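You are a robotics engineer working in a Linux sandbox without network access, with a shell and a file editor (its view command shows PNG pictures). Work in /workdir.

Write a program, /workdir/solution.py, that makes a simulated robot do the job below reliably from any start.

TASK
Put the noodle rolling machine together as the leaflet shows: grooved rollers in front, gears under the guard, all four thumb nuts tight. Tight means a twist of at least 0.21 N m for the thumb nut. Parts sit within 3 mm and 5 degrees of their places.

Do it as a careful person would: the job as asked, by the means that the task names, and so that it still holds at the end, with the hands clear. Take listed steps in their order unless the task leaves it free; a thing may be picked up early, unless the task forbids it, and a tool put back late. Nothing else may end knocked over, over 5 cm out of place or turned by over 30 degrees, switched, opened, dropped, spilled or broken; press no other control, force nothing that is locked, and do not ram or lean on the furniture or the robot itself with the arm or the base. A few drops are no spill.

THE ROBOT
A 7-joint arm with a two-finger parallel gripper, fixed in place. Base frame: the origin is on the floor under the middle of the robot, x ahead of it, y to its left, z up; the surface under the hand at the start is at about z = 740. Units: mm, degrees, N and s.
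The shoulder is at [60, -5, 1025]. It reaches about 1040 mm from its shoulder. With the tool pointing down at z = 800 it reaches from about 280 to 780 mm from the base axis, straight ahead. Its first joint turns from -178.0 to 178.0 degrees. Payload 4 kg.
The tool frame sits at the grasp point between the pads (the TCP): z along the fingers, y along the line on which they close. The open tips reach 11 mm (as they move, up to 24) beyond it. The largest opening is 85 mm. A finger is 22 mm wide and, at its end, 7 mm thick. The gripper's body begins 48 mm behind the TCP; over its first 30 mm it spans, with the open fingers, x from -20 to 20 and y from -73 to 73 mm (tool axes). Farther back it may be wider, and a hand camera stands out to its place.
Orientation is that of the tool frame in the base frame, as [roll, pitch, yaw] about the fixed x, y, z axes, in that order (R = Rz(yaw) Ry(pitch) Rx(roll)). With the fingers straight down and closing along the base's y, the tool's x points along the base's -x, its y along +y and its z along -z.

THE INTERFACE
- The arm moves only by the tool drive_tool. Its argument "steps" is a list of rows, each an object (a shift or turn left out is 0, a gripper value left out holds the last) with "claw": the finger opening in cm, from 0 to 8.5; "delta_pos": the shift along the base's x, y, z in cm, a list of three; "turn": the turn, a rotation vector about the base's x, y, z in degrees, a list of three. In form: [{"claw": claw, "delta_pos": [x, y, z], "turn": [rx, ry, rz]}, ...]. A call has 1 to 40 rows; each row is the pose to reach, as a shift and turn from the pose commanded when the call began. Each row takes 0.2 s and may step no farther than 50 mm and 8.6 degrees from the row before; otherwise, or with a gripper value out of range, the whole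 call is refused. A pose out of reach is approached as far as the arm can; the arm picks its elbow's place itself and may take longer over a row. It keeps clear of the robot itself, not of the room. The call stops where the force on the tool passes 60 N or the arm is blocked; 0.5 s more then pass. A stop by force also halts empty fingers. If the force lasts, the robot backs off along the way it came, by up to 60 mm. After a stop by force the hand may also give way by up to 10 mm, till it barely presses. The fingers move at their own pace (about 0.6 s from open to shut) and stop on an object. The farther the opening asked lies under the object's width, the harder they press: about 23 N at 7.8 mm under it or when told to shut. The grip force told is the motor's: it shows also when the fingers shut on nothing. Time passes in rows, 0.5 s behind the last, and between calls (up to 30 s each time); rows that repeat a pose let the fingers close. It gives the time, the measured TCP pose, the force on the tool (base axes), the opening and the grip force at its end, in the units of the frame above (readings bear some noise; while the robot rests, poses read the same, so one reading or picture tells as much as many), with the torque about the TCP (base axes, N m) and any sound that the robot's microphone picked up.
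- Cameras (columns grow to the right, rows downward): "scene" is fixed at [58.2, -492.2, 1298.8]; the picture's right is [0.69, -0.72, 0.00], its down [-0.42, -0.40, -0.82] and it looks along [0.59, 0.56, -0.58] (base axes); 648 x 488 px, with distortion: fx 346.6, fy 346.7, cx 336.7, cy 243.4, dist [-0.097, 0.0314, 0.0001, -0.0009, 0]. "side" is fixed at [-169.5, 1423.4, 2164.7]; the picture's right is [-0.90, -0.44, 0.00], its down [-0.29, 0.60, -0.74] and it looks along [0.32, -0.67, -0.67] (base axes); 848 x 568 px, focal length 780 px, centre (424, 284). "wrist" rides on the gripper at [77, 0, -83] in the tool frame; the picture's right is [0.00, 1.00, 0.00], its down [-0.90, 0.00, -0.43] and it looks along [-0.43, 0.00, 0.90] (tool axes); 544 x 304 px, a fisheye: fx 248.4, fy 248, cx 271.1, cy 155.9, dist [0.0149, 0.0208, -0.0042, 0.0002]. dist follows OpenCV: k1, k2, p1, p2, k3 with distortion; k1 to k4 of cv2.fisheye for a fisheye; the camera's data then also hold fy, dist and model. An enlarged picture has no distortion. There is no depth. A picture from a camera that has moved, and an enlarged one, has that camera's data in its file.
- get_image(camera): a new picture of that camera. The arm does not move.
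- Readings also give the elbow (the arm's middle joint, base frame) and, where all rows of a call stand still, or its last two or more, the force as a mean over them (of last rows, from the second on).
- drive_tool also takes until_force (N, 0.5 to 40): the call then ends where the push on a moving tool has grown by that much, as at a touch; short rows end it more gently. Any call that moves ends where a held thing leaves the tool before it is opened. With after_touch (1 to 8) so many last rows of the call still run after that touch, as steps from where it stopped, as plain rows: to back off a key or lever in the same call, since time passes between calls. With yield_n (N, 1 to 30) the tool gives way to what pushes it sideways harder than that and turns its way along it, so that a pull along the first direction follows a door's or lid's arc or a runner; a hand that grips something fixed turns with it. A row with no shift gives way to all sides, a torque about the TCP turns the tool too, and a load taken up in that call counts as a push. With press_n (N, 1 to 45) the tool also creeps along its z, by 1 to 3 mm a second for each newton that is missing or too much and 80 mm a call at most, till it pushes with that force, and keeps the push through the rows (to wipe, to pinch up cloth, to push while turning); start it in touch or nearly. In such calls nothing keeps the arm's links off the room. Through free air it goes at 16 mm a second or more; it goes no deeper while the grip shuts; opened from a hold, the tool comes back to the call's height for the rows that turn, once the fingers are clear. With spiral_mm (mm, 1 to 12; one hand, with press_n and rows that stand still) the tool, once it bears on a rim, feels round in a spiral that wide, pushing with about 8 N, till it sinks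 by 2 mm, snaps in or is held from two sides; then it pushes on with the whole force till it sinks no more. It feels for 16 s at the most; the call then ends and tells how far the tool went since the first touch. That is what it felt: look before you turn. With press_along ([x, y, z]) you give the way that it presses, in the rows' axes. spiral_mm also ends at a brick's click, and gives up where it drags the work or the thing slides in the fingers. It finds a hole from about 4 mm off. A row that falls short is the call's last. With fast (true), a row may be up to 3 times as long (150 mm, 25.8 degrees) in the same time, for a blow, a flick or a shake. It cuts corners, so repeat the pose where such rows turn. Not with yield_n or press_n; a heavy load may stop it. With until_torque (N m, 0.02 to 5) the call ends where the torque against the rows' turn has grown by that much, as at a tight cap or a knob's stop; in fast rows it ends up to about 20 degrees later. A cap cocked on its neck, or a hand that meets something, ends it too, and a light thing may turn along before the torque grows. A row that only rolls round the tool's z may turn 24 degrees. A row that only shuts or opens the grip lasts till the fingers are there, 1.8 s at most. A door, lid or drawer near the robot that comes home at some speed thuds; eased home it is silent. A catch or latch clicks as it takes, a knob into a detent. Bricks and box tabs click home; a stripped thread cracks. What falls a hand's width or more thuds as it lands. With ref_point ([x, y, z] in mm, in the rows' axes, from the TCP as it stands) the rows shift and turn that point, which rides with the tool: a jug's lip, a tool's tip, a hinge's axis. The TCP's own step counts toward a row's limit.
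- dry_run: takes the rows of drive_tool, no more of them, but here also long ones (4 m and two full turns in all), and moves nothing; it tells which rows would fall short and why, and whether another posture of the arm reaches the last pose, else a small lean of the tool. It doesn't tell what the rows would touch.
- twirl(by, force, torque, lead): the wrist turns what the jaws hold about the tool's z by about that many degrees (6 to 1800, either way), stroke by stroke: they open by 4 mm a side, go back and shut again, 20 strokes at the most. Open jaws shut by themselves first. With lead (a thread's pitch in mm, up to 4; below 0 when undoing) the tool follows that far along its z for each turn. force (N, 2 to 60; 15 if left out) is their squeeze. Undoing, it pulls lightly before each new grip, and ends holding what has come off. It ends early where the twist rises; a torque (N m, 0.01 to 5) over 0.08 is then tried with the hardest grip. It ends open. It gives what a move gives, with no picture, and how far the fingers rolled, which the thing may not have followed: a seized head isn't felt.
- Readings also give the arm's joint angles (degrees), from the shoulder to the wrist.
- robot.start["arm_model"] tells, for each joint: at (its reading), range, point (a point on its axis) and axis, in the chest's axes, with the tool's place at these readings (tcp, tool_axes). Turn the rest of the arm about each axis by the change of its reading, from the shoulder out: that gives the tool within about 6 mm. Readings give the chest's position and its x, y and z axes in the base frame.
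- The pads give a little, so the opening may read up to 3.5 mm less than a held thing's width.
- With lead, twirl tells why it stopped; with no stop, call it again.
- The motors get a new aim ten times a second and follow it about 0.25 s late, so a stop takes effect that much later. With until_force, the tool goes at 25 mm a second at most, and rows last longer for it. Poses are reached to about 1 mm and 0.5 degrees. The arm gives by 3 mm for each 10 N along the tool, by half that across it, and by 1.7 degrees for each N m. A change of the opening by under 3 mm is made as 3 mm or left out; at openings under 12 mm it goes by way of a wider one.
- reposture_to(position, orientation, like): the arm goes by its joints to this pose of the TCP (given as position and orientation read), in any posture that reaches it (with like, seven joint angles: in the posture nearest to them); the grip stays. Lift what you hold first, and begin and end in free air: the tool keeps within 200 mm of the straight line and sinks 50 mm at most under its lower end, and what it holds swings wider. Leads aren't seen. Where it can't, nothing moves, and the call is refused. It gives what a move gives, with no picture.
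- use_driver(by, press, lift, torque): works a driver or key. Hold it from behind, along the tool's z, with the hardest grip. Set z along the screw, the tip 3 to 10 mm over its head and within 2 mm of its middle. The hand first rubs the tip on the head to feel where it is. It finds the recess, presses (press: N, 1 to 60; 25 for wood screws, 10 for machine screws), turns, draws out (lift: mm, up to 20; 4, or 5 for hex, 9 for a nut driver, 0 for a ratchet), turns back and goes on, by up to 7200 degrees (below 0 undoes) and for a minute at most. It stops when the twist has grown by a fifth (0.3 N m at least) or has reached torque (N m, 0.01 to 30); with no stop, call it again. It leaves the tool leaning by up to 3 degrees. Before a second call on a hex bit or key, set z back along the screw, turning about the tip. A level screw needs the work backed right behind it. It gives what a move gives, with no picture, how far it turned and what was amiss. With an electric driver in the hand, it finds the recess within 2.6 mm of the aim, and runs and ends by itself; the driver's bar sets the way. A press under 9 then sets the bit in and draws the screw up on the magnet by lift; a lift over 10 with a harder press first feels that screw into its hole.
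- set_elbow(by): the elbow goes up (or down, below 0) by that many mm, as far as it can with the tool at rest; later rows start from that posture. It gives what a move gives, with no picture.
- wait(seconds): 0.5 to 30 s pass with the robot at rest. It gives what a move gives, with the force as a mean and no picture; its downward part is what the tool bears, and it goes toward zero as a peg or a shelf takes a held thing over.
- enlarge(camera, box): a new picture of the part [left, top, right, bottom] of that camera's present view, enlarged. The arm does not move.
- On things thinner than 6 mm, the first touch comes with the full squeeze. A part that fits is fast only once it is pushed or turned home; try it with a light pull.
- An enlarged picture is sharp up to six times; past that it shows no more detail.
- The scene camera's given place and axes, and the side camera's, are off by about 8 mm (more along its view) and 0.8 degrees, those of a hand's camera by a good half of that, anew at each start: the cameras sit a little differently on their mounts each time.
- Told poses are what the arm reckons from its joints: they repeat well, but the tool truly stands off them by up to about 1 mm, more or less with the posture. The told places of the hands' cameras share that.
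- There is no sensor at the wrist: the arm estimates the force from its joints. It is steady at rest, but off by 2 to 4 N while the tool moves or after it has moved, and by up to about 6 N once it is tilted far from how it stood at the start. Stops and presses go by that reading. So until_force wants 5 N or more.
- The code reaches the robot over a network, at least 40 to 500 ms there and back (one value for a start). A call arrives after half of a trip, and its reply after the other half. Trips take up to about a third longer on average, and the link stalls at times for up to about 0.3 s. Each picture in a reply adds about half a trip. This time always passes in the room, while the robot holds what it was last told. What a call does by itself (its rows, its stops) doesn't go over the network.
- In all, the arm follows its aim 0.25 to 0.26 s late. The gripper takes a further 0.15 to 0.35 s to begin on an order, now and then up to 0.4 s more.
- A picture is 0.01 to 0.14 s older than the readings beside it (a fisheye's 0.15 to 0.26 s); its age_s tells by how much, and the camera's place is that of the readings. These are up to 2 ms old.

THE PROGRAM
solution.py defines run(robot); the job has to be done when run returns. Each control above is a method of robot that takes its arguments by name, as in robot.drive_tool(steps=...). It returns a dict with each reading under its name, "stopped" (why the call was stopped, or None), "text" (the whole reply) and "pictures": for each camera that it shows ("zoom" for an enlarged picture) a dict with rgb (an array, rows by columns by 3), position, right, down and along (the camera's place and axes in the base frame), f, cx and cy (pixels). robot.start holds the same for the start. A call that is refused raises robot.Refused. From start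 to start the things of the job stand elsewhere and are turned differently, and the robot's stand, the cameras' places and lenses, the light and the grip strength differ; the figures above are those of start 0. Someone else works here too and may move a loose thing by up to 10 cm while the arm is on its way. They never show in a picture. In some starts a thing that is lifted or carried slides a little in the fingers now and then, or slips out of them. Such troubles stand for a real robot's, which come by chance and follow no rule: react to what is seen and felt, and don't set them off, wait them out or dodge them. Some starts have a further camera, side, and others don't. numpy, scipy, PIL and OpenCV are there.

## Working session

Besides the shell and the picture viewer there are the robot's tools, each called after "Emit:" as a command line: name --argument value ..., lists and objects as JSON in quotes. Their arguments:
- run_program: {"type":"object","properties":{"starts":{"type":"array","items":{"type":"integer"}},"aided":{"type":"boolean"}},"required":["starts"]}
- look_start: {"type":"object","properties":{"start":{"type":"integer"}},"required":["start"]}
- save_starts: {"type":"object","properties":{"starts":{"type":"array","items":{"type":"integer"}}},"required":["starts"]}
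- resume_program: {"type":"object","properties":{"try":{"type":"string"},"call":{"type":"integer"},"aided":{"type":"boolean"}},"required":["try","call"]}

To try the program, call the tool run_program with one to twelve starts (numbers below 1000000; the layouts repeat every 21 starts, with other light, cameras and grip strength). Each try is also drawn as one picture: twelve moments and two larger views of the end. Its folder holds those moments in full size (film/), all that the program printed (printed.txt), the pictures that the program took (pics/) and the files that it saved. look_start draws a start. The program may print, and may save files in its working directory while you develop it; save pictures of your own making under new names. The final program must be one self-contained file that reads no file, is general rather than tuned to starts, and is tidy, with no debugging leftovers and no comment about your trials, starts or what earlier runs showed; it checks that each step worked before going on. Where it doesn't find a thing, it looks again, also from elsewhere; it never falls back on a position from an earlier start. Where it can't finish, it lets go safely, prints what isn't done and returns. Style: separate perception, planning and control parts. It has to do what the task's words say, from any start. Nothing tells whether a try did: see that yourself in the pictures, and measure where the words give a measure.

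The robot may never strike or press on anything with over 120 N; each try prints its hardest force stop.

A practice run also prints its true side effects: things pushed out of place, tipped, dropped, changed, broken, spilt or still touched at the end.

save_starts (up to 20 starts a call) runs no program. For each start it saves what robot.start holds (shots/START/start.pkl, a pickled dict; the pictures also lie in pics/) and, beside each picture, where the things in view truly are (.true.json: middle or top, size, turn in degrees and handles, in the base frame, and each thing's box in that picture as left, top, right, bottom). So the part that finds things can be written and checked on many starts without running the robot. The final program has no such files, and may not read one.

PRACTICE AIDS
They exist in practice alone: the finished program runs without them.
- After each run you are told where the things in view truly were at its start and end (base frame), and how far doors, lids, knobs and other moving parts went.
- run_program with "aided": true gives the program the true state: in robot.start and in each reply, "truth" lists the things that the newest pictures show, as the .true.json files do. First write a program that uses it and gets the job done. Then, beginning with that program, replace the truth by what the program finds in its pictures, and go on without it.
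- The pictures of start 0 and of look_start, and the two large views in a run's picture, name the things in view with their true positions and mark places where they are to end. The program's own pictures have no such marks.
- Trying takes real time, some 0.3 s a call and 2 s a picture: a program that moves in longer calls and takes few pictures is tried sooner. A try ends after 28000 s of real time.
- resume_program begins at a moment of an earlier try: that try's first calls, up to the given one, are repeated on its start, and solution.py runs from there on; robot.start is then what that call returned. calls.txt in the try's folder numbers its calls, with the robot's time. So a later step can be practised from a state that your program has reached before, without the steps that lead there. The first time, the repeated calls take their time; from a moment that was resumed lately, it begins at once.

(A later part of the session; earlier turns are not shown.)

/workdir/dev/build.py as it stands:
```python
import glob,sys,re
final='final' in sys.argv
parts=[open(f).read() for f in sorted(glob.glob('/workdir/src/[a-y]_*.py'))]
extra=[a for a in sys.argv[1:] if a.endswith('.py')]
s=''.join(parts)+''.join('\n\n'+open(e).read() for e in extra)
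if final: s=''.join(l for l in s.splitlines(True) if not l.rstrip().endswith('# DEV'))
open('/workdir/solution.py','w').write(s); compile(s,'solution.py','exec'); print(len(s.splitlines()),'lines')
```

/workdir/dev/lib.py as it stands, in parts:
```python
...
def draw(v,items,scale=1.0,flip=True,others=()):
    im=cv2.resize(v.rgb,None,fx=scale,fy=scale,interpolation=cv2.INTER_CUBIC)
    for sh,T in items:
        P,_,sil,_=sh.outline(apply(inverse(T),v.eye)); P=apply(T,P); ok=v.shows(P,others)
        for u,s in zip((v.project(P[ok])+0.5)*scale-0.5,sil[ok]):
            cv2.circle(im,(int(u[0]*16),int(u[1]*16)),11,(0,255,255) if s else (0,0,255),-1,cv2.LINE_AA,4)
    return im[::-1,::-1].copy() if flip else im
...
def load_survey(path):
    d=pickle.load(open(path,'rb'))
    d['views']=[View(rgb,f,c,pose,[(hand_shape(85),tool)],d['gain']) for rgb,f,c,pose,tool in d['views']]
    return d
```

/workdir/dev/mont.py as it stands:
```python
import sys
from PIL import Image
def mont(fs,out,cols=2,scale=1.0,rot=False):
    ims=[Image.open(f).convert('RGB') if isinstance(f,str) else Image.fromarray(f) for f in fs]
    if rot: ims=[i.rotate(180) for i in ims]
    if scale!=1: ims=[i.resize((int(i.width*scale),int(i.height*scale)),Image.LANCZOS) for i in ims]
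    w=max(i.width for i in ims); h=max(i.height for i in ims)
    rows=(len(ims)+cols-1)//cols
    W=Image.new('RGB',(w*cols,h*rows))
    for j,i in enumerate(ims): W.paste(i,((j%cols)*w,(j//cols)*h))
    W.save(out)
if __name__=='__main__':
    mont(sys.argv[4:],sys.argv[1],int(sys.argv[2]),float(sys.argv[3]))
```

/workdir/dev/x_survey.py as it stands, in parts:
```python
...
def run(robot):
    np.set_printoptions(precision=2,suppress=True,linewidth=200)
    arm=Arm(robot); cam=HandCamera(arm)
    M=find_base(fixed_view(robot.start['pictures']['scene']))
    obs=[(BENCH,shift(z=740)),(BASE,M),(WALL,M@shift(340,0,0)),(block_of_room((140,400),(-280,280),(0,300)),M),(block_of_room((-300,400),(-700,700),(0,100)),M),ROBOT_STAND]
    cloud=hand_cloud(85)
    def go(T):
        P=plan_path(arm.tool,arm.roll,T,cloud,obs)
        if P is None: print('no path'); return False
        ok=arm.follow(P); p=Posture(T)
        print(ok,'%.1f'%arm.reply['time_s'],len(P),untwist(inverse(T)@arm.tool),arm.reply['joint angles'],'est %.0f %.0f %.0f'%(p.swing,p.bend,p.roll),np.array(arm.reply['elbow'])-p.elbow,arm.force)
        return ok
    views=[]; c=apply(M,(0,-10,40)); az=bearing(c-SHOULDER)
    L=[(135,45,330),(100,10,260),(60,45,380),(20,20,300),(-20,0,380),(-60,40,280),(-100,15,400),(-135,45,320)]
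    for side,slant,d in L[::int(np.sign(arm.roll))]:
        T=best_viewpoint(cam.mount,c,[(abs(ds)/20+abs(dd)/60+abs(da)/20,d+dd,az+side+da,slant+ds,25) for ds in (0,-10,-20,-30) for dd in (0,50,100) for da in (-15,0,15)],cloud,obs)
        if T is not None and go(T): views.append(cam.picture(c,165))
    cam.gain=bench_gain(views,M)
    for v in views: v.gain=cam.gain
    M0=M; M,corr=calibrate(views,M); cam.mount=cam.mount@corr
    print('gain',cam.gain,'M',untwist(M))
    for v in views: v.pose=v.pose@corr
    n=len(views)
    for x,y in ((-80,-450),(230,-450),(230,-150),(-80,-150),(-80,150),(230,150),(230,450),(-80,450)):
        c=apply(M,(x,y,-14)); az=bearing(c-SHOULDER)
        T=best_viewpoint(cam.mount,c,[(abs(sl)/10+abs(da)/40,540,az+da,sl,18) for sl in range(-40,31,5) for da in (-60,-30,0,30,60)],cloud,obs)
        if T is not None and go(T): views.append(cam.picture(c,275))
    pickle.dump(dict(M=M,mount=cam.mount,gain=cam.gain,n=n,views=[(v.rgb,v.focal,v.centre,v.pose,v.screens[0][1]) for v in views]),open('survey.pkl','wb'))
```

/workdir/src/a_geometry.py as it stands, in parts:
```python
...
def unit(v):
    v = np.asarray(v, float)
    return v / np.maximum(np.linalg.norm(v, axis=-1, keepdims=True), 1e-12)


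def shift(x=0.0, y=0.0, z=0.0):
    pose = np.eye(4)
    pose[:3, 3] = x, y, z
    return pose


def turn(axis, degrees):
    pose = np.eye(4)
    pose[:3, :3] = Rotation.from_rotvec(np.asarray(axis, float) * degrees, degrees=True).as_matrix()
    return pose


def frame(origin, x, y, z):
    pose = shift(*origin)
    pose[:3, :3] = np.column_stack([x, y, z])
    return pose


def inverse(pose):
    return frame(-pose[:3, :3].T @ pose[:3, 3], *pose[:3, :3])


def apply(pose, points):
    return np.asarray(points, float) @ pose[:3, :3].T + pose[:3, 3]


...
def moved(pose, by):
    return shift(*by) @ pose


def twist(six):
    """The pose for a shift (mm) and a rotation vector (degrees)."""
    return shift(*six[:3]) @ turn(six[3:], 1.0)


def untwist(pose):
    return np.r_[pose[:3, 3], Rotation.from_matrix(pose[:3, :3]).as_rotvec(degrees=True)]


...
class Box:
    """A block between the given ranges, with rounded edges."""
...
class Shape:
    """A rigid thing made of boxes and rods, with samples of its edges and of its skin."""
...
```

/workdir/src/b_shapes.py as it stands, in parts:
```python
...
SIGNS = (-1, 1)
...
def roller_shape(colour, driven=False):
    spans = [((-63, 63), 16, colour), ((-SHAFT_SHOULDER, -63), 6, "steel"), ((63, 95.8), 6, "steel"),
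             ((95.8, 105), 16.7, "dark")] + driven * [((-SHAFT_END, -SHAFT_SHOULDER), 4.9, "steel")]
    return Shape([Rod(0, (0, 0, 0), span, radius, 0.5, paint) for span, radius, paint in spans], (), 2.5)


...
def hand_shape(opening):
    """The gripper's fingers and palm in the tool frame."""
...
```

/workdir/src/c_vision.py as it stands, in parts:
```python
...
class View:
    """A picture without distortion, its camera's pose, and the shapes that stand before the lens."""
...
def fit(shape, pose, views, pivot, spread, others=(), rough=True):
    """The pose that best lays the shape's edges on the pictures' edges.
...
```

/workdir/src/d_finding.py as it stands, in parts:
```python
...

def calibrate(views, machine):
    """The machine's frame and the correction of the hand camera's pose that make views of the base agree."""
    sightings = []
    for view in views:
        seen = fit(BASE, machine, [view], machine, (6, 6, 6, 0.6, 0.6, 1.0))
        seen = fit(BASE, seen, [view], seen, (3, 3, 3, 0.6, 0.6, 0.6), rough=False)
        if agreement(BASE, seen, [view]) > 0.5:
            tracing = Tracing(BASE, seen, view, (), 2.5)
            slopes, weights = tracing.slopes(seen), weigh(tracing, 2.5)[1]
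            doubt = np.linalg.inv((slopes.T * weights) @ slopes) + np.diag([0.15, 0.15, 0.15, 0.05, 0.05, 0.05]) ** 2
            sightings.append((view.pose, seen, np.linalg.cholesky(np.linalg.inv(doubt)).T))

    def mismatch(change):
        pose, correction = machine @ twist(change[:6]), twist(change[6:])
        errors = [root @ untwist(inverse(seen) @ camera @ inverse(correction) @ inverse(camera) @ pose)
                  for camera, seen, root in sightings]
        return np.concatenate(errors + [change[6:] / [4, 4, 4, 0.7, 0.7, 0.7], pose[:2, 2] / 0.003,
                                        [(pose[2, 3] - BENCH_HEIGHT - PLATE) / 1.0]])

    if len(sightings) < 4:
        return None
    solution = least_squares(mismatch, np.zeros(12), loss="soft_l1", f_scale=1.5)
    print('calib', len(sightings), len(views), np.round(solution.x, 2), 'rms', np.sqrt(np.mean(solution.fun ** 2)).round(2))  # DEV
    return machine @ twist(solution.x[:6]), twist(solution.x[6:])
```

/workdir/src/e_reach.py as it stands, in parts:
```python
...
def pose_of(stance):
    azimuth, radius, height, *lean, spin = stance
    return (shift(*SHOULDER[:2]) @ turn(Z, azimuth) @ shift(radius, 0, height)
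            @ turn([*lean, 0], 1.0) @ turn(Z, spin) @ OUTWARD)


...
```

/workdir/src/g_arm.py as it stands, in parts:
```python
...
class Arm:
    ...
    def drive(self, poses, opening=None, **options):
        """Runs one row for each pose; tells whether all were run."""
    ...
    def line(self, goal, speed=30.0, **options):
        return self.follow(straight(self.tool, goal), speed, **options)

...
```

View /workdir/pics/a.png

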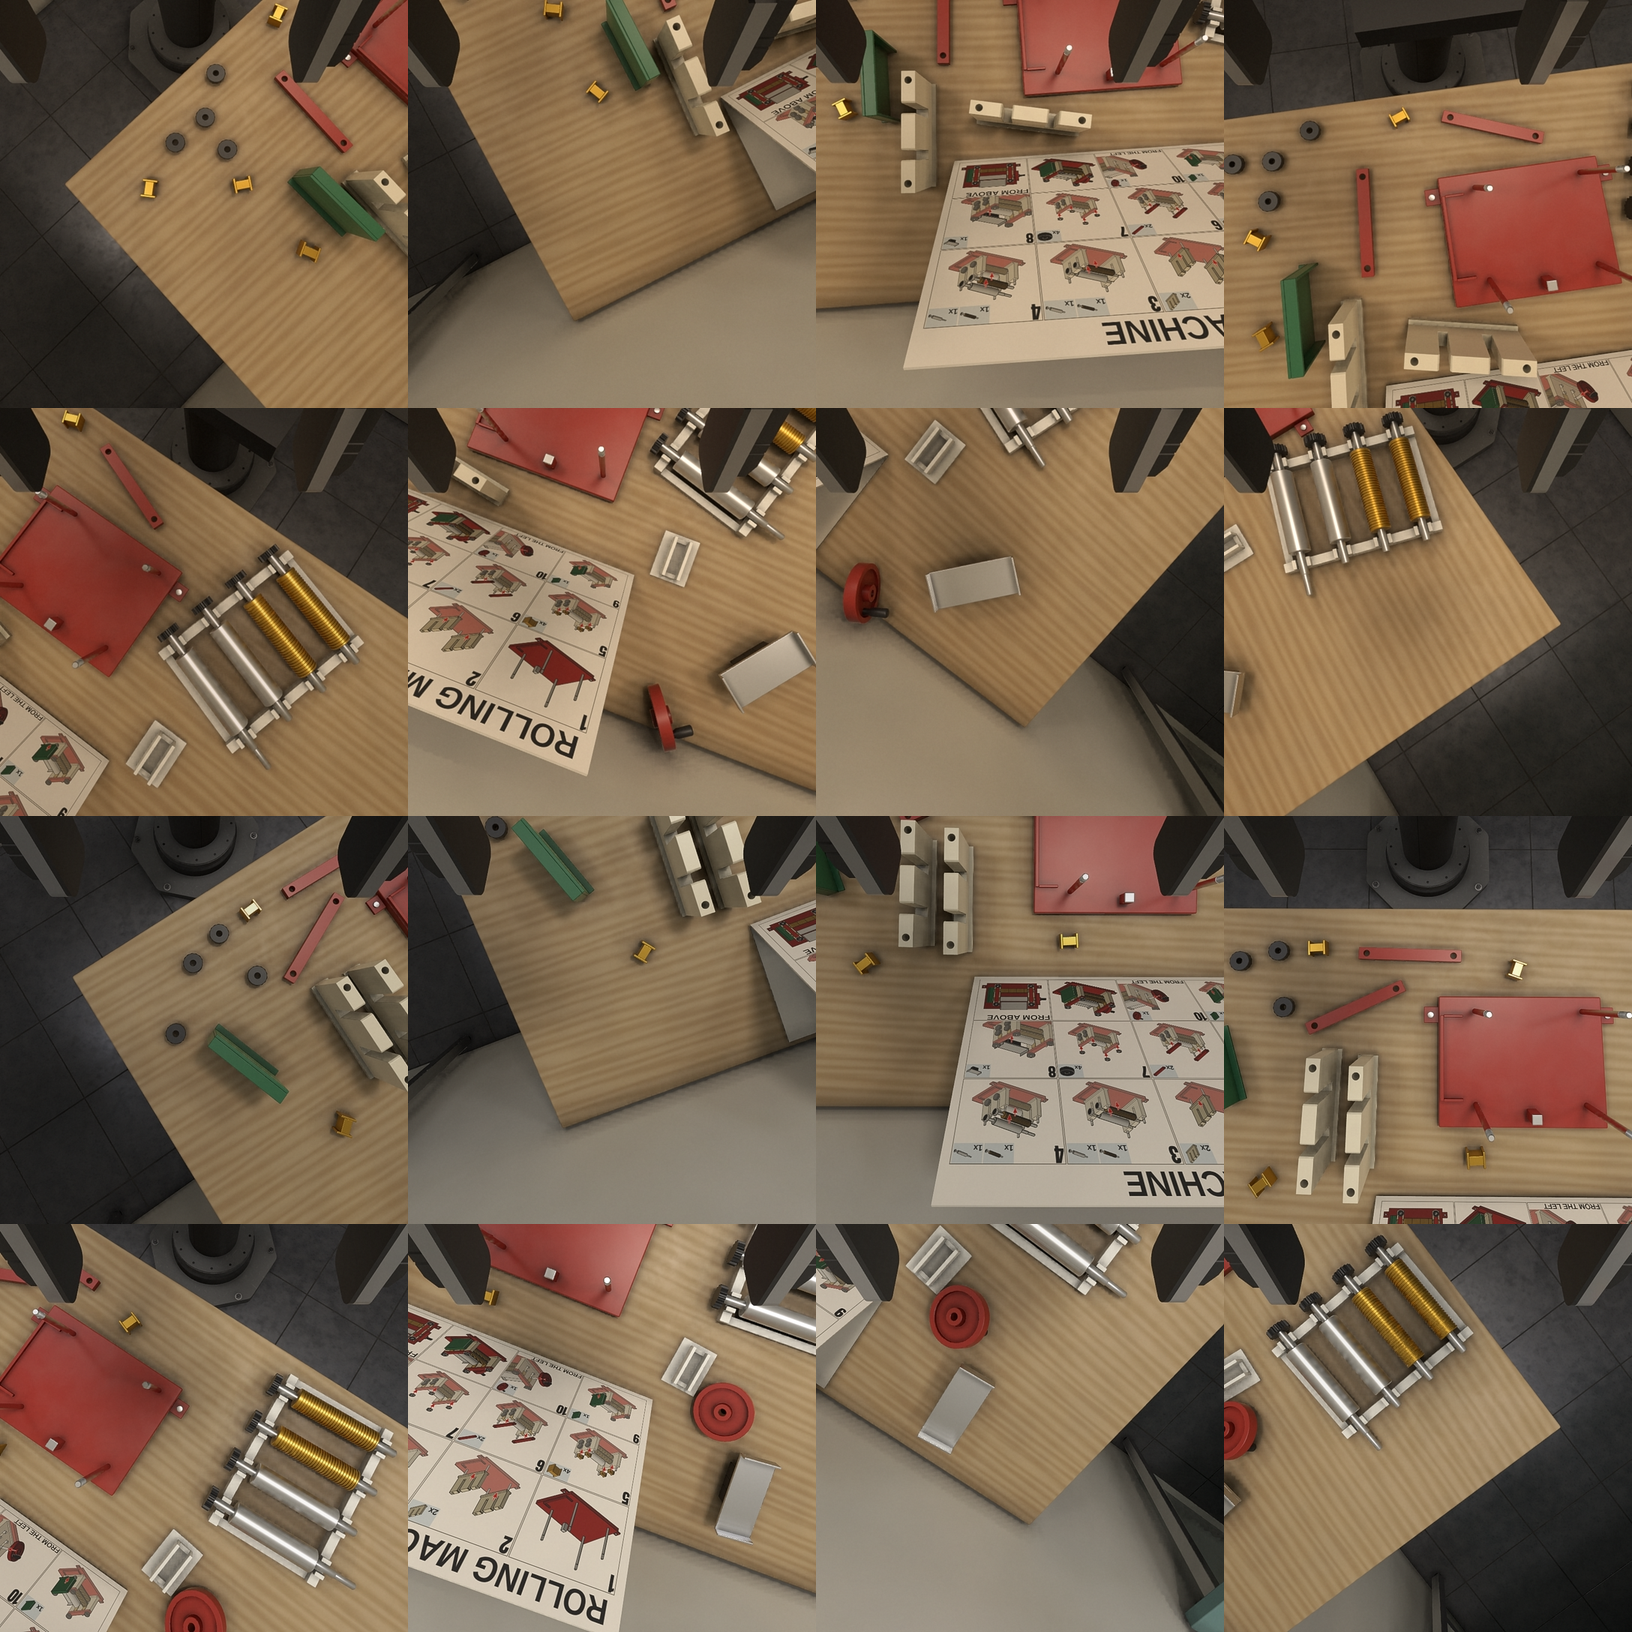

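```bash
cd /workdir/dev; cat > t2.py <<'E'
from lib import *
def ray(v,u,flip=True,s=0.75):
    u=np.array(u,float)/s
    if flip: u=v.size-1-u
    return v.eye,unit(v.pose[:3,:3]@np.r_[(u-v.centre)/v.focal,1])
def onz(v,u,z):
    e,d=ray(v,u); return e+d*(z-e[2])/d[2]
d=load_survey(f'../runs/008_start2/survey.pkl'); M=d['M']; V=d['views'][8:]; Mi=inverse(M)
bl=onz(V[5],(651-408,1400-1224),740); br=onz(V[2],(975-816,978-816),740); print(apply(Mi,bl),apply(Mi,br))
for z in (980,1000,1020,1040): print(z,apply(Mi,onz(V[2],(932-816,1205-816),z)),apply(Mi,onz(V[5],(622-408,1628-1224),z)))
print('back',apply(Mi,onz(V[1],(790-408,1042-816),740)),'wall',apply(Mi,onz(V[1],(568-408,1128-816),740)),apply(Mi,onz(V[6],(1031-816,1524-1224),740)),'front',apply(Mi,onz(V[0],(74,978-816),740)))
d=load_survey(f'../runs/008_start0/survey.pkl'); M=d['M']; V=d['views'][8:]; Mi=inverse(M)
bl=onz(V[5],(633-408,576-408),740); br=onz(V[2],(955-816,161),740); print(apply(Mi,bl),apply(Mi,br))
for z in (980,1000,1020,1040): print(z,apply(Mi,onz(V[2],(904-816,368),z)),apply(Mi,onz(V[5],(588-408,773-408),z)))
print('back',apply(Mi,onz(V[1],(776-408,209),740)),'wall',apply(Mi,onz(V[1],(578-408,321),740)),apply(Mi,onz(V[6],(1027-816,726-408),740)),'front',apply(Mi,onz(V[0],(66,184),740)))
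L=pickle.load(open('log12.pkl','rb'))
def tool(s):
    T=shift(*s['position']); T[:3,:3]=Rotation.from_euler('xyz',s['orientation'],degrees=True).as_matrix(); return T
N=frame([77,0,-83], Y, unit([-0.903,0,-0.43]), unit([-0.43,0,0.903]))@twist([2.1,0.4,2.4,-0.2,0.75,-0.3])
def lv(i):
    p=L[i]['pic']; return View(p['rgb'],p['f'],(p['cx'],p['cy']),tool(L[i]['state'])@N)
R=ROLL=roller_shape('grey'); T=shift(465,406,764)@turn(Z,-96)@shift(-4,0,0)
vs=[lv(i) for i in range(30,34)]; T=fit(R,T,vs,T,(2,2,1,.01,.5,1)); print(untwist(T))
rack=Shape([Box((s*79-5,s*79+5),(-113,113),(0,18)) for s in SIGNS]+[Box((-79,79),(s*103,s*113),(0,8)) for s in SIGNS]+[Box((s*79-5,s*79+5),(y+t*6.5,y+t*14),(18,30)) for s in SIGNS for t in SIGNS for y in (-93,-31,31,93)])
TR=T@shift(0,-31,-24)
stand=Shape([Box((-23,23),(-32,32),(0,4))]+[Box((s*9,s*13),(-26,26),(4,22)) for s in SIGNS],step=2)
TS=shift(666,430,740)@turn(Z,-101)@shift(9,0,0)
hand=[(hand_shape(o),tool(L[i]['state'])) for i,o in ((43,60),(45,29))]
mont([draw(vs[0],[(rack,TR)],1.3),draw(vs[1],[(rack,TR)],1.3),draw(lv(34),[(stand,TS)],1.3),draw(lv(35),[(stand,TS)],1.3)],'../pics/a.png',2)
E
python t2.py
```

```text
[193.92 200.8  -14.52] [ 196.52 -218.08  -13.61]
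980 [ 362.6  -224.03  226.93] [352.03 210.64 225.96]
1000 [ 346.94 -218.94  246.87] [334.04 202.82 245.92]
1020 [ 331.29 -213.85  266.81] [316.06 195.   265.88]
1040 [ 315.63 -208.76  286.75] [298.07 187.18 285.84]
back [ 389.45 -215.94  -13.  ] wall [ 397.88 -588.51  -12.17] [387.82 599.5  -14.77] front [-217.53 -596.55  -14.11]
[192.67 175.09 -13.46] [ 188.67 -244.41  -13.65]
980 [ 352.25 -253.55  226.62] [353.07 178.31 226.82]
1000 [ 340.87 -246.38  246.6 ] [341.74 175.34 246.8 ]
1020 [ 329.49 -239.21  266.59] [330.42 172.38 266.78]
1040 [ 318.11 -232.04  286.57] [319.1  169.41 286.76]
back [ 379.3  -244.35  -13.33] wall [ 394.44 -593.41  -13.46] [389.73 599.58 -12.93] front [-223.2  -596.97  -14.51]
[465.56 409.99 763.83   0.01   0.01 -96.42]
```

View /workdir/pics/a.png

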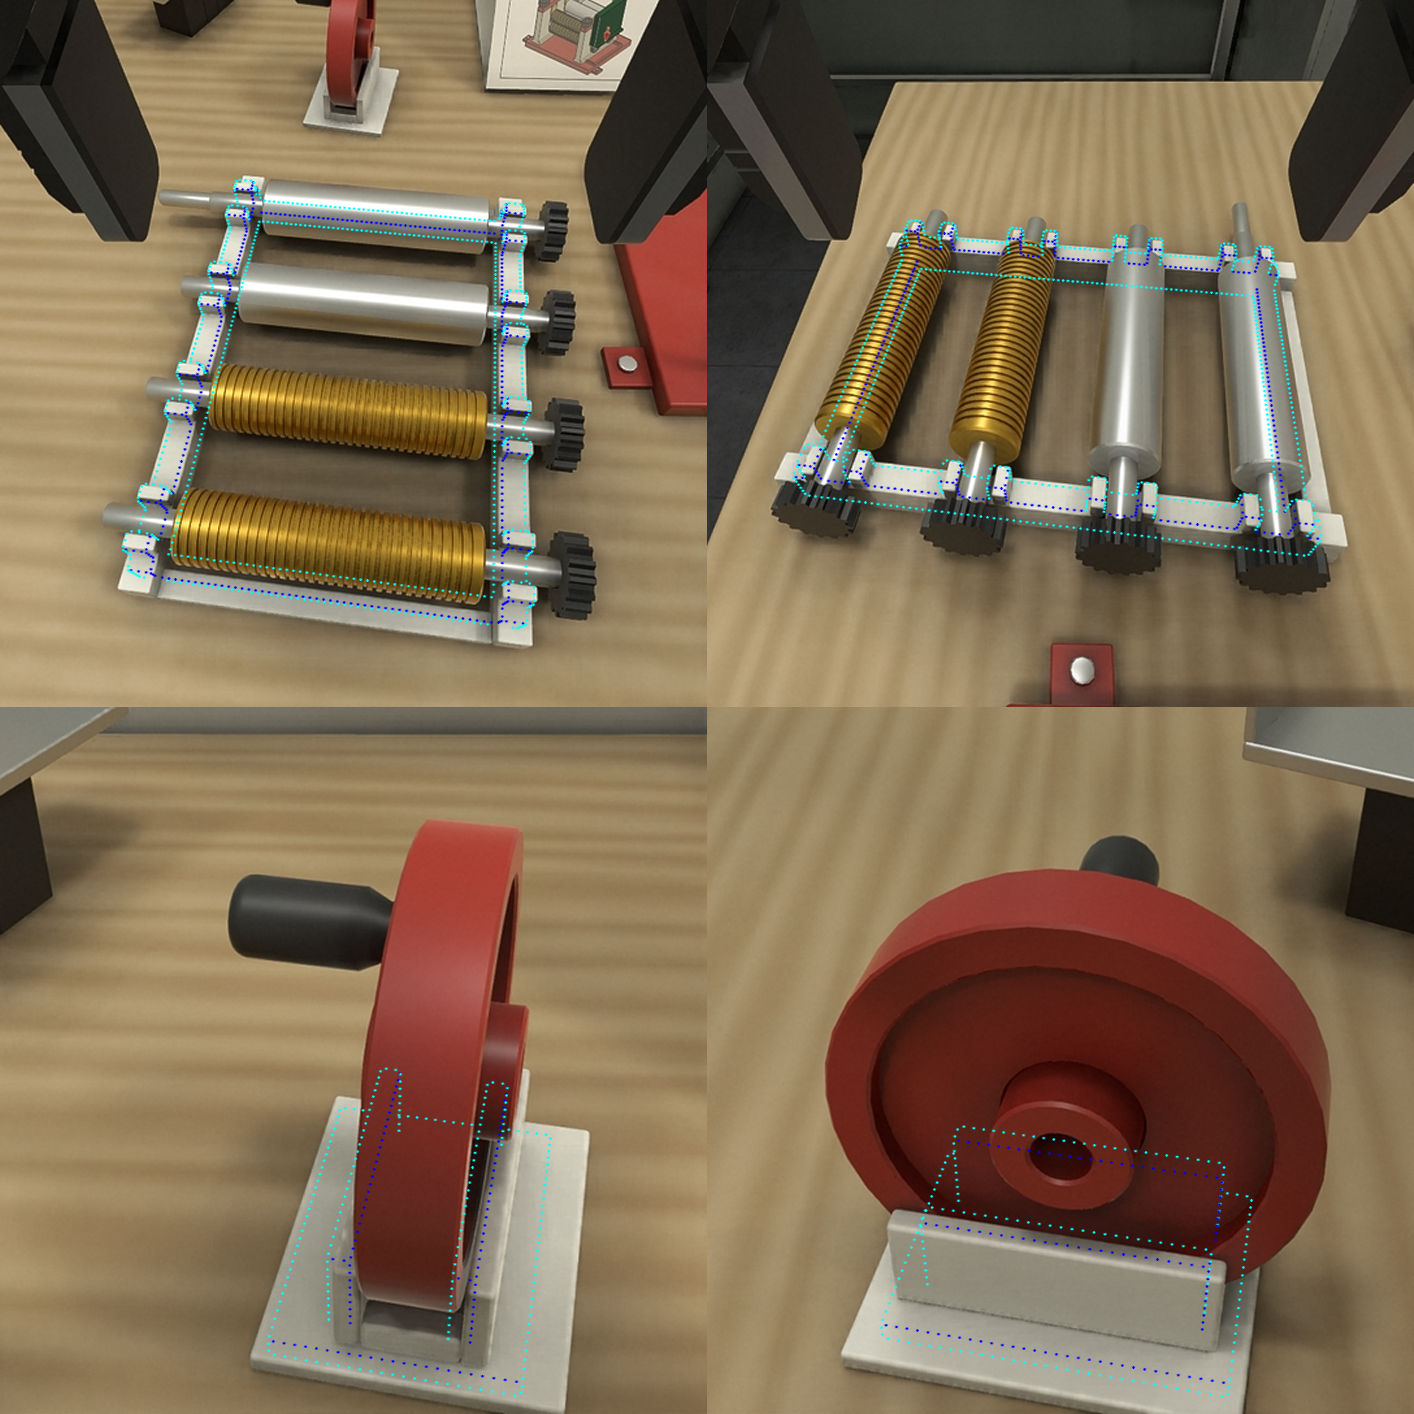

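```bash
cd /workdir; python - <<'E'
p='src/d_finding.py'; s=open(p).read()
s=s.replace("change[6:] / [4, 4, 4, 0.7, 0.7, 0.7], pose[:2, 2] / 0.003","change[6:] / [8, 8, 8, 1, 1, 1], pose[:2, 2] / 0.002")
s=s.replace("(6, 6, 6, 0.6, 0.6, 1.0))","(spread, spread, spread, 0.6, 0.6, 1.0))").replace("def calibrate(views, machine):","def calibrate(views, machine, spread):")
open(p,'w').write(s)
p='dev/x_survey.py'; s=open(p).read()
s=s.replace("        print(ok,","        if 0: print(ok,")
s=s.replace('''    M0=M; M,corr=calibrate(views,M); cam.mount=cam.mount@corr
    print('gain',cam.gain,'M',untwist(M))
    for v in views: v.pose=v.pose@corr
''','''    for sp in (10,4):
        M,corr=calibrate(views,M,sp); cam.mount=cam.mount@corr
        for v in views: v.pose=v.pose@corr
    print('gain',cam.gain,'M',untwist(M))
''')
s+='''    if abs(robot.start['position'][0]-242.5)<1:
        T=pose_of([10,500,1000,0,0,30]); go(T)
        for k in range(5):
            print(untwist(inverse(T)@arm.tool)); arm.line(T,8.)
        for k in range(4):
            T=moved(T,(0,0,-10)); arm.line(T,3.); print('down',untwist(inverse(T)@arm.tool))
        for k in range(3):
            arm.drive([arm.tool]*3); print('still',untwist(inverse(T)@arm.tool))
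        for k in range(3):
            arm.reply=robot.wait(seconds=1); print('wait',untwist(inverse(T)@arm.tool))
'''
open(p,'w').write(s)
E
python dev/build.py dev/x_survey.py
```

```text
967 lines
```

Emit:
run_program --starts '[1,4,7,8,14,17,19,5]' --aided true

```text
start 1: the program ran to its end; ended at 55 s after 32 calls; force stops 0; side effects: none; picture: runs/009_start1/film.png
truly, at the start (base frame, mm): side frame middle [527.0, -191.0, 787.0], turned -97.0 degrees; clamp bar middle [355.0, -255.0, 746.0], turned 0.0 degrees; side frame middle [651.0, -256.0, 787.0], turned -94.0 degrees; clamp bar middle [397.0, -236.0, 746.0], turned -6.0 degrees; grooved roller middle [352.0, 271.0, 764.0], turned -70.0 degrees; grooved roller middle [410.0, 291.0, 764.0], turned -70.0 degrees; smooth roller middle [469.0, 312.0, 764.0], turned -70.0 degrees; drive roller middle [522.0, 348.0, 764.0], turned -70.0 degrees; bearing block middle [316.0, -276.0, 751.0], turned 175.0 degrees; bearing block middle [614.0, -426.0, 751.0], turned 16.0 degrees; bearing block middle [461.0, -443.0, 751.0], turned 168.0 degrees; bearing block middle [641.0, -75.0, 751.0], turned 147.0 degrees; gear guard middle [769.0, -354.0, 786.0], turned -67.0 degrees; feed table middle [630.0, 388.0, 771.0], turned -92.0 degrees; hand wheel middle [854.0, 369.0, 782.0], turned -72.0 degrees; thumb nut middle [473.0, -357.0, 747.0], turned -63.0 degrees
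truly, at the end (base frame, mm): side frame middle [527.0, -191.0, 787.0], turned -97.0 degrees; clamp bar middle [355.0, -255.0, 746.0], turned 0.0 degrees; side frame middle [651.0, -256.0, 787.0], turned -94.0 degrees; clamp bar middle [397.0, -236.0, 746.0], turned -6.0 degrees; grooved roller middle [352.0, 271.0, 764.0], turned -70.0 degrees; grooved roller middle [410.0, 291.0, 764.0], turned -70.0 degrees; smooth roller middle [469.0, 312.0, 764.0], turned -70.0 degrees; drive roller middle [522.0, 348.0, 764.0], turned -70.0 degrees; bearing block middle [316.0, -276.0, 751.0], turned 175.0 degrees; bearing block middle [614.0, -426.0, 751.0], turned 16.0 degrees; bearing block middle [461.0, -443.0, 751.0], turned 168.0 degrees; bearing block middle [641.0, -75.0, 751.0], turned 147.0 degrees; gear guard middle [769.0, -354.0, 786.0], turned -67.0 degrees; feed table middle [630.0, 388.0, 771.0], turned -92.0 degrees; hand wheel middle [854.0, 369.0, 782.0], turned -72.0 degrees; thumb nut middle [473.0, -357.0, 747.0], turned -63.0 degrees
calib 8 8 [-24.32  -0.25  -3.11   0.67   0.43  -0.56   2.17   0.33 -12.57   0.15   0.56   0.18] rms 0.98
calib 8 8 [-0.01  0.    0.01  0.01  0.    0.01 -0.05  0.02 -0.02  0.    0.01 -0.  ] rms 0.96
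gain [1.03 0.99 0.97] M [500.22   0.14 754.03   0.03   0.05   0.  ]

start 4: the program ran to its end; ended at 77 s after 48 calls; force stops 0; side effects: none; picture: runs/009_start4/film.png
truly, at the start (base frame, mm): side frame middle [541.0, 345.0, 787.0], turned -36.0 degrees; clamp bar middle [391.0, 246.0, 746.0], turned -137.0 degrees; side frame middle [621.0, 341.0, 787.0], turned -45.0 degrees; clamp bar middle [452.0, 261.0, 746.0], turned 49.0 degrees; grooved roller middle [25.0, 598.0, 764.0], turned -44.0 degrees; grooved roller middle [67.0, 643.0, 764.0], turned -44.0 degrees; smooth roller middle [110.0, 688.0, 764.0], turned -44.0 degrees; drive roller middle [142.0, 743.0, 764.0], turned -44.0 degrees; bearing block middle [644.0, 214.0, 751.0], turned 54.0 degrees; bearing block middle [627.0, 271.0, 751.0], turned -5.0 degrees; bearing block middle [462.0, 570.0, 751.0], turned 117.0 degrees; bearing block middle [351.0, 222.0, 751.0], turned -11.0 degrees; gear guard middle [718.0, 292.0, 786.0], turned -170.0 degrees; feed table middle [233.0, 866.0, 771.0], turned -160.0 degrees; hand wheel middle [420.0, 611.0, 782.0], turned -126.0 degrees; thumb nut middle [484.0, 166.0, 747.0], turned -50.0 degrees
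truly, at the end (base frame, mm): side frame middle [541.0, 345.0, 787.0], turned -36.0 degrees; clamp bar middle [391.0, 246.0, 746.0], turned -137.0 degrees; side frame middle [621.0, 341.0, 787.0], turned -45.0 degrees; clamp bar middle [452.0, 261.0, 746.0], turned 49.0 degrees; grooved roller middle [25.0, 598.0, 764.0], turned -44.0 degrees; grooved roller middle [67.0, 643.0, 764.0], turned -44.0 degrees; smooth roller middle [110.0, 688.0, 764.0], turned -44.0 degrees; drive roller middle [142.0, 743.0, 764.0], turned -44.0 degrees; bearing block middle [644.0, 214.0, 751.0], turned 54.0 degrees; bearing block middle [627.0, 271.0, 751.0], turned -5.0 degrees; bearing block middle [462.0, 570.0, 751.0], turned 117.0 degrees; bearing block middle [351.0, 222.0, 751.0], turned -11.0 degrees; gear guard middle [718.0, 292.0, 786.0], turned -170.0 degrees; feed table middle [233.0, 866.0, 771.0], turned -160.0 degrees; hand wheel middle [420.0, 611.0, 782.0], turned -126.0 degrees; thumb nut middle [484.0, 166.0, 747.0], turned -50.0 degrees
calib 8 8 [-0.5   8.22  8.    0.34 -0.58 -0.9   0.26  3.39  2.65 -0.29  0.03  0.23] rms 1.02
calib 8 8 [ 0.06  0.07  0.1   0.05 -0.01 -0.13  0.18  0.   -0.13 -0.   -0.03  0.13] rms 1.09
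gain [1.28 1.35 1.4 ] M [352.87 495.24 754.37   0.06   0.13  44.83]
[ 0.46 -0.24  0.6  -0.2   0.   -0.  ]
[ 0.52 -0.32 -0.5  -0.2   0.   -0.  ]
[-0.62  0.42  0.3   0.2   0.1  -0.1 ]
[ 0.19 -0.07  0.1   0.2   0.1  -0.1 ]
[-0.07  0.23 -0.2  -0.   -0.3  -0.1 ]
down [-0.49  0.27 -0.2  -0.1   0.1   0.2 ]
down [-0.63 -0.5  -0.5  -0.1   0.1  -0.3 ]
down [ 0.67  0.59  1.2   0.3  -0.2   0.2 ]
down [ 0.28  0.13 -1.   -0.1   0.1   0.2 ]
still [ 0.28  0.13 -1.   -0.1   0.1   0.2 ]
still [ 0.28  0.13 -1.   -0.1   0.1   0.2 ]
still [ 0.28  0.13 -1.   -0.1   0.1   0.2 ]
wait [ 0.28  0.13 -1.   -0.1   0.1   0.2 ]
wait [ 0.28  0.13 -1.   -0.1   0.1   0.2 ]
wait [ 0.28  0.13 -1.   -0.1   0.1   0.2 ]

start 7: the program ran to its end; ended at 51 s after 32 calls; force stops 0; side effects: none; picture: runs/009_start7/film.png
truly, at the start (base frame, mm): side frame middle [542.0, 424.0, 787.0], turned -22.0 degrees; clamp bar middle [405.0, 196.0, 746.0], turned 36.0 degrees; side frame middle [664.0, 361.0, 787.0], turned -44.0 degrees; clamp bar middle [462.0, 239.0, 746.0], turned 48.0 degrees; grooved roller middle [49.0, 589.0, 764.0], turned -26.0 degrees; grooved roller middle [77.0, 645.0, 764.0], turned -26.0 degrees; smooth roller middle [104.0, 700.0, 764.0], turned -26.0 degrees; drive roller middle [118.0, 763.0, 764.0], turned -26.0 degrees; bearing block middle [154.0, 497.0, 751.0], turned -2.0 degrees; bearing block middle [490.0, 320.0, 751.0], turned -167.0 degrees; bearing block middle [355.0, 323.0, 751.0], turned -148.0 degrees; bearing block middle [697.0, 74.0, 751.0], turned -12.0 degrees; gear guard middle [688.0, 219.0, 786.0], turned -30.0 degrees; feed table middle [307.0, 636.0, 771.0], turned 57.0 degrees; hand wheel middle [345.0, 816.0, 782.0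], turned -157.0 degrees; thumb nut middle [574.0, 222.0, 747.0], turned -93.0 degrees
truly, at the end (base frame, mm): side frame middle [542.0, 424.0, 787.0], turned -22.0 degrees; clamp bar middle [405.0, 196.0, 746.0], turned 36.0 degrees; side frame middle [664.0, 361.0, 787.0], turned -44.0 degrees; clamp bar middle [462.0, 239.0, 746.0], turned 48.0 degrees; grooved roller middle [49.0, 589.0, 764.0], turned -26.0 degrees; grooved roller middle [77.0, 645.0, 764.0], turned -26.0 degrees; smooth roller middle [104.0, 700.0, 764.0], turned -26.0 degrees; drive roller middle [118.0, 763.0, 764.0], turned -26.0 degrees; bearing block middle [154.0, 497.0, 751.0], turned -2.0 degrees; bearing block middle [490.0, 320.0, 751.0], turned -167.0 degrees; bearing block middle [355.0, 323.0, 751.0], turned -148.0 degrees; bearing block middle [697.0, 74.0, 751.0], turned -12.0 degrees; gear guard middle [688.0, 219.0, 786.0], turned -30.0 degrees; feed table middle [307.0, 636.0, 771.0], turned 57.0 degrees; hand wheel middle [345.0, 816.0, 782.0], turned -157.0 degrees; thumb nut middle [574.0, 222.0, 747.0], turned -93.0 degrees
calib 8 8 [ 7.72 11.69 11.14  0.53 -0.43  0.1   3.13 -1.26 -2.81  0.19 -0.19  0.12] rms 0.83
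calib 8 8 [ 0.    0.01  0.01  0.01  0.   -0.02  0.04 -0.04 -0.01 -0.01 -0.01  0.02] rms 0.84
gain [1.22 1.24 1.2 ] M [353.4  494.34 754.16  -0.03   0.12  44.84]

start 8: the program ran to its end; ended at 60 s after 32 calls; force stops 0; side effects: none; picture: runs/009_start8/film.png
truly, at the start (base frame, mm): side frame middle [545.0, 346.0, 787.0], turned 55.0 degrees; clamp bar middle [286.0, 357.0, 746.0], turned 81.0 degrees; side frame middle [741.0, 202.0, 787.0], turned -85.0 degrees; clamp bar middle [398.0, 273.0, 746.0], turned 139.0 degrees; grooved roller middle [36.0, 596.0, 764.0], turned -46.0 degrees; grooved roller middle [80.0, 640.0, 764.0], turned -46.0 degrees; smooth roller middle [125.0, 683.0, 764.0], turned -46.0 degrees; drive roller middle [158.0, 737.0, 764.0], turned -46.0 degrees; bearing block middle [499.0, 195.0, 751.0], turned 105.0 degrees; bearing block middle [568.0, 423.0, 751.0], turned 40.0 degrees; bearing block middle [655.0, 391.0, 751.0], turned -118.0 degrees; bearing block middle [674.0, 20.0, 751.0], turned 6.0 degrees; gear guard middle [769.0, 382.0, 786.0], turned 113.0 degrees; feed table middle [235.0, 844.0, 771.0], turned 26.0 degrees; hand wheel middle [277.0, 630.0, 782.0], turned 47.0 degrees; thumb nut middle [508.0, 133.0, 747.0], turned -49.0 degrees
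truly, at the end (base frame, mm): side frame middle [545.0, 346.0, 787.0], turned 55.0 degrees; clamp bar middle [286.0, 357.0, 746.0], turned 81.0 degrees; side frame middle [741.0, 202.0, 787.0], turned -85.0 degrees; clamp bar middle [398.0, 273.0, 746.0], turned 139.0 degrees; grooved roller middle [36.0, 596.0, 764.0], turned -46.0 degrees; grooved roller middle [80.0, 640.0, 764.0], turned -46.0 degrees; smooth roller middle [125.0, 683.0, 764.0], turned -46.0 degrees; drive roller middle [158.0, 737.0, 764.0], turned -46.0 degrees; bearing block middle [499.0, 195.0, 751.0], turned 105.0 degrees; bearing block middle [568.0, 423.0, 751.0], turned 40.0 degrees; bearing block middle [655.0, 391.0, 751.0], turned -118.0 degrees; bearing block middle [674.0, 20.0, 751.0], turned 6.0 degrees; gear guard middle [769.0, 382.0, 786.0], turned 113.0 degrees; feed table middle [235.0, 844.0, 771.0], turned 26.0 degrees; hand wheel middle [277.0, 630.0, 782.0], turned 47.0 degrees; thumb nut middle [508.0, 133.0, 747.0], turned -49.0 degrees
calib 8 8 [-4.32  0.34  1.85  0.21  0.76 -0.78  2.72 -1.4  -5.39 -0.34 -0.21  0.27] rms 1.26
calib 8 8 [ 0.    0.01 -0.04  0.01  0.   -0.04  0.04 -0.13  0.06 -0.02 -0.01  0.04] rms 0.99
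gain [1.18 1.15 1.11] M [353.75 495.71 753.99   0.08   0.04  44.92]

start 14: the program ran to its end; ended at 60 s after 32 calls; force stops 0; side effects: none; picture: runs/009_start14/film.png
truly, at the start (base frame, mm): side frame middle [673.0, -66.0, 787.0], turned -69.0 degrees; clamp bar middle [550.0, -364.0, 746.0], turned -68.0 degrees; side frame middle [755.0, -296.0, 787.0], turned 113.0 degrees; clamp bar middle [545.0, -140.0, 746.0], turned -95.0 degrees; grooved roller middle [452.0, 510.0, 764.0], turned -104.0 degrees; grooved roller middle [512.0, 495.0, 764.0], turned -104.0 degrees; smooth roller middle [572.0, 479.0, 764.0], turned -104.0 degrees; drive roller middle [636.0, 479.0, 764.0], turned -104.0 degrees; bearing block middle [574.0, -199.0, 751.0], turned 2.0 degrees; bearing block middle [439.0, -353.0, 751.0], turned -71.0 degrees; bearing block middle [464.0, 147.0, 751.0], turned 138.0 degrees; bearing block middle [427.0, -144.0, 751.0], turned -63.0 degrees; gear guard middle [700.0, -187.0, 786.0], turned -67.0 degrees; feed table middle [881.0, 449.0, 771.0], turned -151.0 degrees; hand wheel middle [752.0, 213.0, 754.0], turned 160.0 degrees; thumb nut middle [439.0, -220.0, 747.0], turned -111.0 degrees
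truly, at the end (base frame, mm): side frame middle [673.0, -66.0, 787.0], turned -69.0 degrees; clamp bar middle [550.0, -364.0, 746.0], turned -68.0 degrees; side frame middle [755.0, -296.0, 787.0], turned 113.0 degrees; clamp bar middle [545.0, -140.0, 746.0], turned -95.0 degrees; grooved roller middle [452.0, 510.0, 764.0], turned -104.0 degrees; grooved roller middle [512.0, 495.0, 764.0], turned -104.0 degrees; smooth roller middle [572.0, 479.0, 764.0], turned -104.0 degrees; drive roller middle [636.0, 479.0, 764.0], turned -104.0 degrees; bearing block middle [574.0, -199.0, 751.0], turned 2.0 degrees; bearing block middle [439.0, -353.0, 751.0], turned -71.0 degrees; bearing block middle [464.0, 147.0, 751.0], turned 138.0 degrees; bearing block middle [427.0, -144.0, 751.0], turned -63.0 degrees; gear guard middle [700.0, -187.0, 786.0], turned -67.0 degrees; feed table middle [881.0, 449.0, 771.0], turned -151.0 degrees; hand wheel middle [752.0, 213.0, 754.0], turned 160.0 degrees; thumb nut middle [439.0, -220.0, 747.0], turned -111.0 degrees
calib 8 8 [ 5.91 -5.52 -8.5  -0.81 -0.02  0.43  3.44  2.64 -2.53 -0.31 -0.22 -0.03] rms 2.34
calib 8 8 [-0.02 -0.02 -0.3  -0.02  0.   -0.   -0.04 -0.15  0.3  -0.02  0.01  0.  ] rms 1.96
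gain [1.18 1.19 1.14] M [599.49 150.14 754.49  -0.12   0.09   0.29]

start 17: the program ran to its end; ended at 56 s after 32 calls; force stops 0; side effects: none; picture: runs/009_start17/film.png
truly, at the start (base frame, mm): side frame middle [562.0, 394.0, 787.0], turned -56.0 degrees; clamp bar middle [433.0, 193.0, 746.0], turned 49.0 degrees; side frame middle [605.0, 345.0, 787.0], turned -44.0 degrees; clamp bar middle [425.0, 300.0, 746.0], turned 64.0 degrees; grooved roller middle [47.0, 588.0, 764.0], turned -34.0 degrees; grooved roller middle [82.0, 639.0, 764.0], turned -34.0 degrees; smooth roller middle [116.0, 691.0, 764.0], turned -34.0 degrees; drive roller middle [138.0, 751.0, 764.0], turned -34.0 degrees; bearing block middle [289.0, 381.0, 751.0], turned 133.0 degrees; bearing block middle [771.0, 260.0, 751.0], turned -21.0 degrees; bearing block middle [318.0, 294.0, 751.0], turned -170.0 degrees; bearing block middle [624.0, 53.0, 751.0], turned -58.0 degrees; gear guard middle [765.0, 418.0, 786.0], turned 28.0 degrees; feed table middle [311.0, 641.0, 771.0], turned 63.0 degrees; hand wheel middle [196.0, 784.0, 782.0], turned 164.0 degrees; thumb nut middle [505.0, 203.0, 747.0], turned -31.0 degrees
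truly, at the end (base frame, mm): side frame middle [562.0, 394.0, 787.0], turned -56.0 degrees; clamp bar middle [433.0, 193.0, 746.0], turned 49.0 degrees; side frame middle [605.0, 345.0, 787.0], turned -44.0 degrees; clamp bar middle [425.0, 300.0, 746.0], turned 64.0 degrees; grooved roller middle [47.0, 588.0, 764.0], turned -34.0 degrees; grooved roller middle [82.0, 639.0, 764.0], turned -34.0 degrees; smooth roller middle [116.0, 691.0, 764.0], turned -34.0 degrees; drive roller middle [138.0, 751.0, 764.0], turned -34.0 degrees; bearing block middle [289.0, 381.0, 751.0], turned 133.0 degrees; bearing block middle [771.0, 260.0, 751.0], turned -21.0 degrees; bearing block middle [318.0, 294.0, 751.0], turned -170.0 degrees; bearing block middle [624.0, 53.0, 751.0], turned -58.0 degrees; gear guard middle [765.0, 418.0, 786.0], turned 28.0 degrees; feed table middle [311.0, 641.0, 771.0], turned 63.0 degrees; hand wheel middle [196.0, 784.0, 782.0], turned 164.0 degrees; thumb nut middle [505.0, 203.0, 747.0], turned -31.0 degrees
calib 8 8 [ 3.37 -6.16 12.9  -0.26  0.37  0.25  0.15 -1.02 -9.45  0.05  0.23  0.41] rms 2.14
calib 8 8 [-0.09  0.06  0.31  0.04  0.05 -0.05  0.04 -0.15 -0.14 -0.05 -0.01  0.05] rms 1.1
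gain [1.27 1.31 1.26] M [352.41 494.71 754.08  -0.07   0.17  45.03]

start 19: the program ran to its end; ended at 52 s after 32 calls; force stops 0; side effects: none; picture: runs/009_start19/film.png
truly, at the start (base frame, mm): side frame middle [697.0, -2.0, 787.0], turned 128.0 degrees; clamp bar middle [420.0, 175.0, 746.0], turned -12.0 degrees; side frame middle [709.0, -98.0, 787.0], turned -85.0 degrees; clamp bar middle [401.0, -177.0, 746.0], turned 176.0 degrees; grooved roller middle [466.0, 502.0, 764.0], turned -88.0 degrees; grooved roller middle [528.0, 504.0, 764.0], turned -88.0 degrees; smooth roller middle [590.0, 506.0, 764.0], turned -88.0 degrees; drive roller middle [651.0, 523.0, 764.0], turned -88.0 degrees; bearing block middle [488.0, 364.0, 751.0], turned -85.0 degrees; bearing block middle [481.0, 293.0, 751.0], turned -12.0 degrees; bearing block middle [449.0, -318.0, 751.0], turned 165.0 degrees; bearing block middle [648.0, -290.0, 751.0], turned -37.0 degrees; gear guard middle [632.0, -181.0, 786.0], turned -82.0 degrees; feed table middle [737.0, 571.0, 771.0], turned -97.0 degrees; hand wheel middle [966.0, 426.0, 782.0], turned -121.0 degrees; thumb nut middle [539.0, -115.0, 747.0], turned -84.0 degrees
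truly, at the end (base frame, mm): side frame middle [697.0, -2.0, 787.0], turned 128.0 degrees; clamp bar middle [420.0, 175.0, 746.0], turned -12.0 degrees; side frame middle [709.0, -98.0, 787.0], turned -85.0 degrees; clamp bar middle [401.0, -177.0, 746.0], turned 176.0 degrees; grooved roller middle [466.0, 502.0, 764.0], turned -88.0 degrees; grooved roller middle [528.0, 504.0, 764.0], turned -88.0 degrees; smooth roller middle [590.0, 506.0, 764.0], turned -88.0 degrees; drive roller middle [651.0, 523.0, 764.0], turned -88.0 degrees; bearing block middle [488.0, 364.0, 751.0], turned -85.0 degrees; bearing block middle [481.0, 293.0, 751.0], turned -12.0 degrees; bearing block middle [449.0, -318.0, 751.0], turned 165.0 degrees; bearing block middle [648.0, -290.0, 751.0], turned -37.0 degrees; gear guard middle [632.0, -181.0, 786.0], turned -82.0 degrees; feed table middle [737.0, 571.0, 771.0], turned -97.0 degrees; hand wheel middle [966.0, 426.0, 782.0], turned -121.0 degrees; thumb nut middle [539.0, -115.0, 747.0], turned -84.0 degrees
calib 8 8 [-2.06 -0.34 -5.28  0.08  0.79 -0.5  -2.62 -3.97  6.59 -0.36 -0.28 -0.25] rms 0.8
calib 8 8 [ 0.02  0.03 -0.07  0.02  0.01 -0.05  0.15  0.04 -0.    0.01 -0.02  0.05] rms 0.76
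gain [1.16 1.18 1.13] M [601.03 199.46 754.05   0.1    0.02  -0.22]

start 5: the program ran to its end; ended at 55 s after 32 calls; force stops 0; side effects: none; picture: runs/009_start5/film.png
truly, at the start (base frame, mm): side frame middle [679.0, -291.0, 787.0], turned -57.0 degrees; clamp bar middle [414.0, -169.0, 746.0], turned 157.0 degrees; side frame middle [459.0, -413.0, 787.0], turned -142.0 degrees; clamp bar middle [290.0, -309.0, 746.0], turned -16.0 degrees; grooved roller middle [646.0, 111.0, 764.0], turned -136.0 degrees; grooved roller middle [688.0, 66.0, 764.0], turned -136.0 degrees; smooth roller middle [731.0, 21.0, 764.0], turned -136.0 degrees; drive roller middle [785.0, -13.0, 764.0], turned -136.0 degrees; bearing block middle [394.0, -651.0, 751.0], turned -95.0 degrees; bearing block middle [486.0, -89.0, 751.0], turned 42.0 degrees; bearing block middle [437.0, -304.0, 751.0], turned -127.0 degrees; bearing block middle [367.0, -341.0, 751.0], turned 23.0 degrees; gear guard middle [437.0, -556.0, 786.0], turned -122.0 degrees; feed table middle [965.0, -164.0, 771.0], turned -40.0 degrees; hand wheel middle [809.0, -127.0, 786.0], turned -127.0 degrees; thumb nut middle [192.0, -382.0, 747.0], turned -155.0 degrees
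truly, at the end (base frame, mm): side frame middle [679.0, -291.0, 787.0], turned -57.0 degrees; clamp bar middle [414.0, -169.0, 746.0], turned 157.0 degrees; side frame middle [459.0, -413.0, 787.0], turned -142.0 degrees; clamp bar middle [290.0, -309.0, 746.0], turned -16.0 degrees; grooved roller middle [646.0, 111.0, 764.0], turned -136.0 degrees; grooved roller middle [688.0, 66.0, 764.0], turned -136.0 degrees; smooth roller middle [731.0, 21.0, 764.0], turned -136.0 degrees; drive roller middle [785.0, -13.0, 764.0], turned -136.0 degrees; bearing block middle [394.0, -651.0, 751.0], turned -95.0 degrees; bearing block middle [486.0, -89.0, 751.0], turned 42.0 degrees; bearing block middle [437.0, -304.0, 751.0], turned -127.0 degrees; bearing block middle [367.0, -341.0, 751.0], turned 23.0 degrees; gear guard middle [437.0, -556.0, 786.0], turned -122.0 degrees; feed table middle [965.0, -164.0, 771.0], turned -40.0 degrees; hand wheel middle [809.0, -127.0, 786.0], turned -127.0 degrees; thumb nut middle [192.0, -382.0, 747.0], turned -155.0 degrees
calib 8 8 [ 3.73 -5.04 -7.01 -0.59 -1.04  0.91 -0.59  4.82  9.14 -0.03 -0.05 -0.48] rms 1.47
calib 8 8 [-0.    0.   -0.01 -0.    0.    0.01 -0.03 -0.    0.01 -0.    0.01 -0.01] rms 1.47
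gain [1.54 1.55 1.42] M [ 564.83 -212.47  754.79   -0.14    0.13  -44.78]
```

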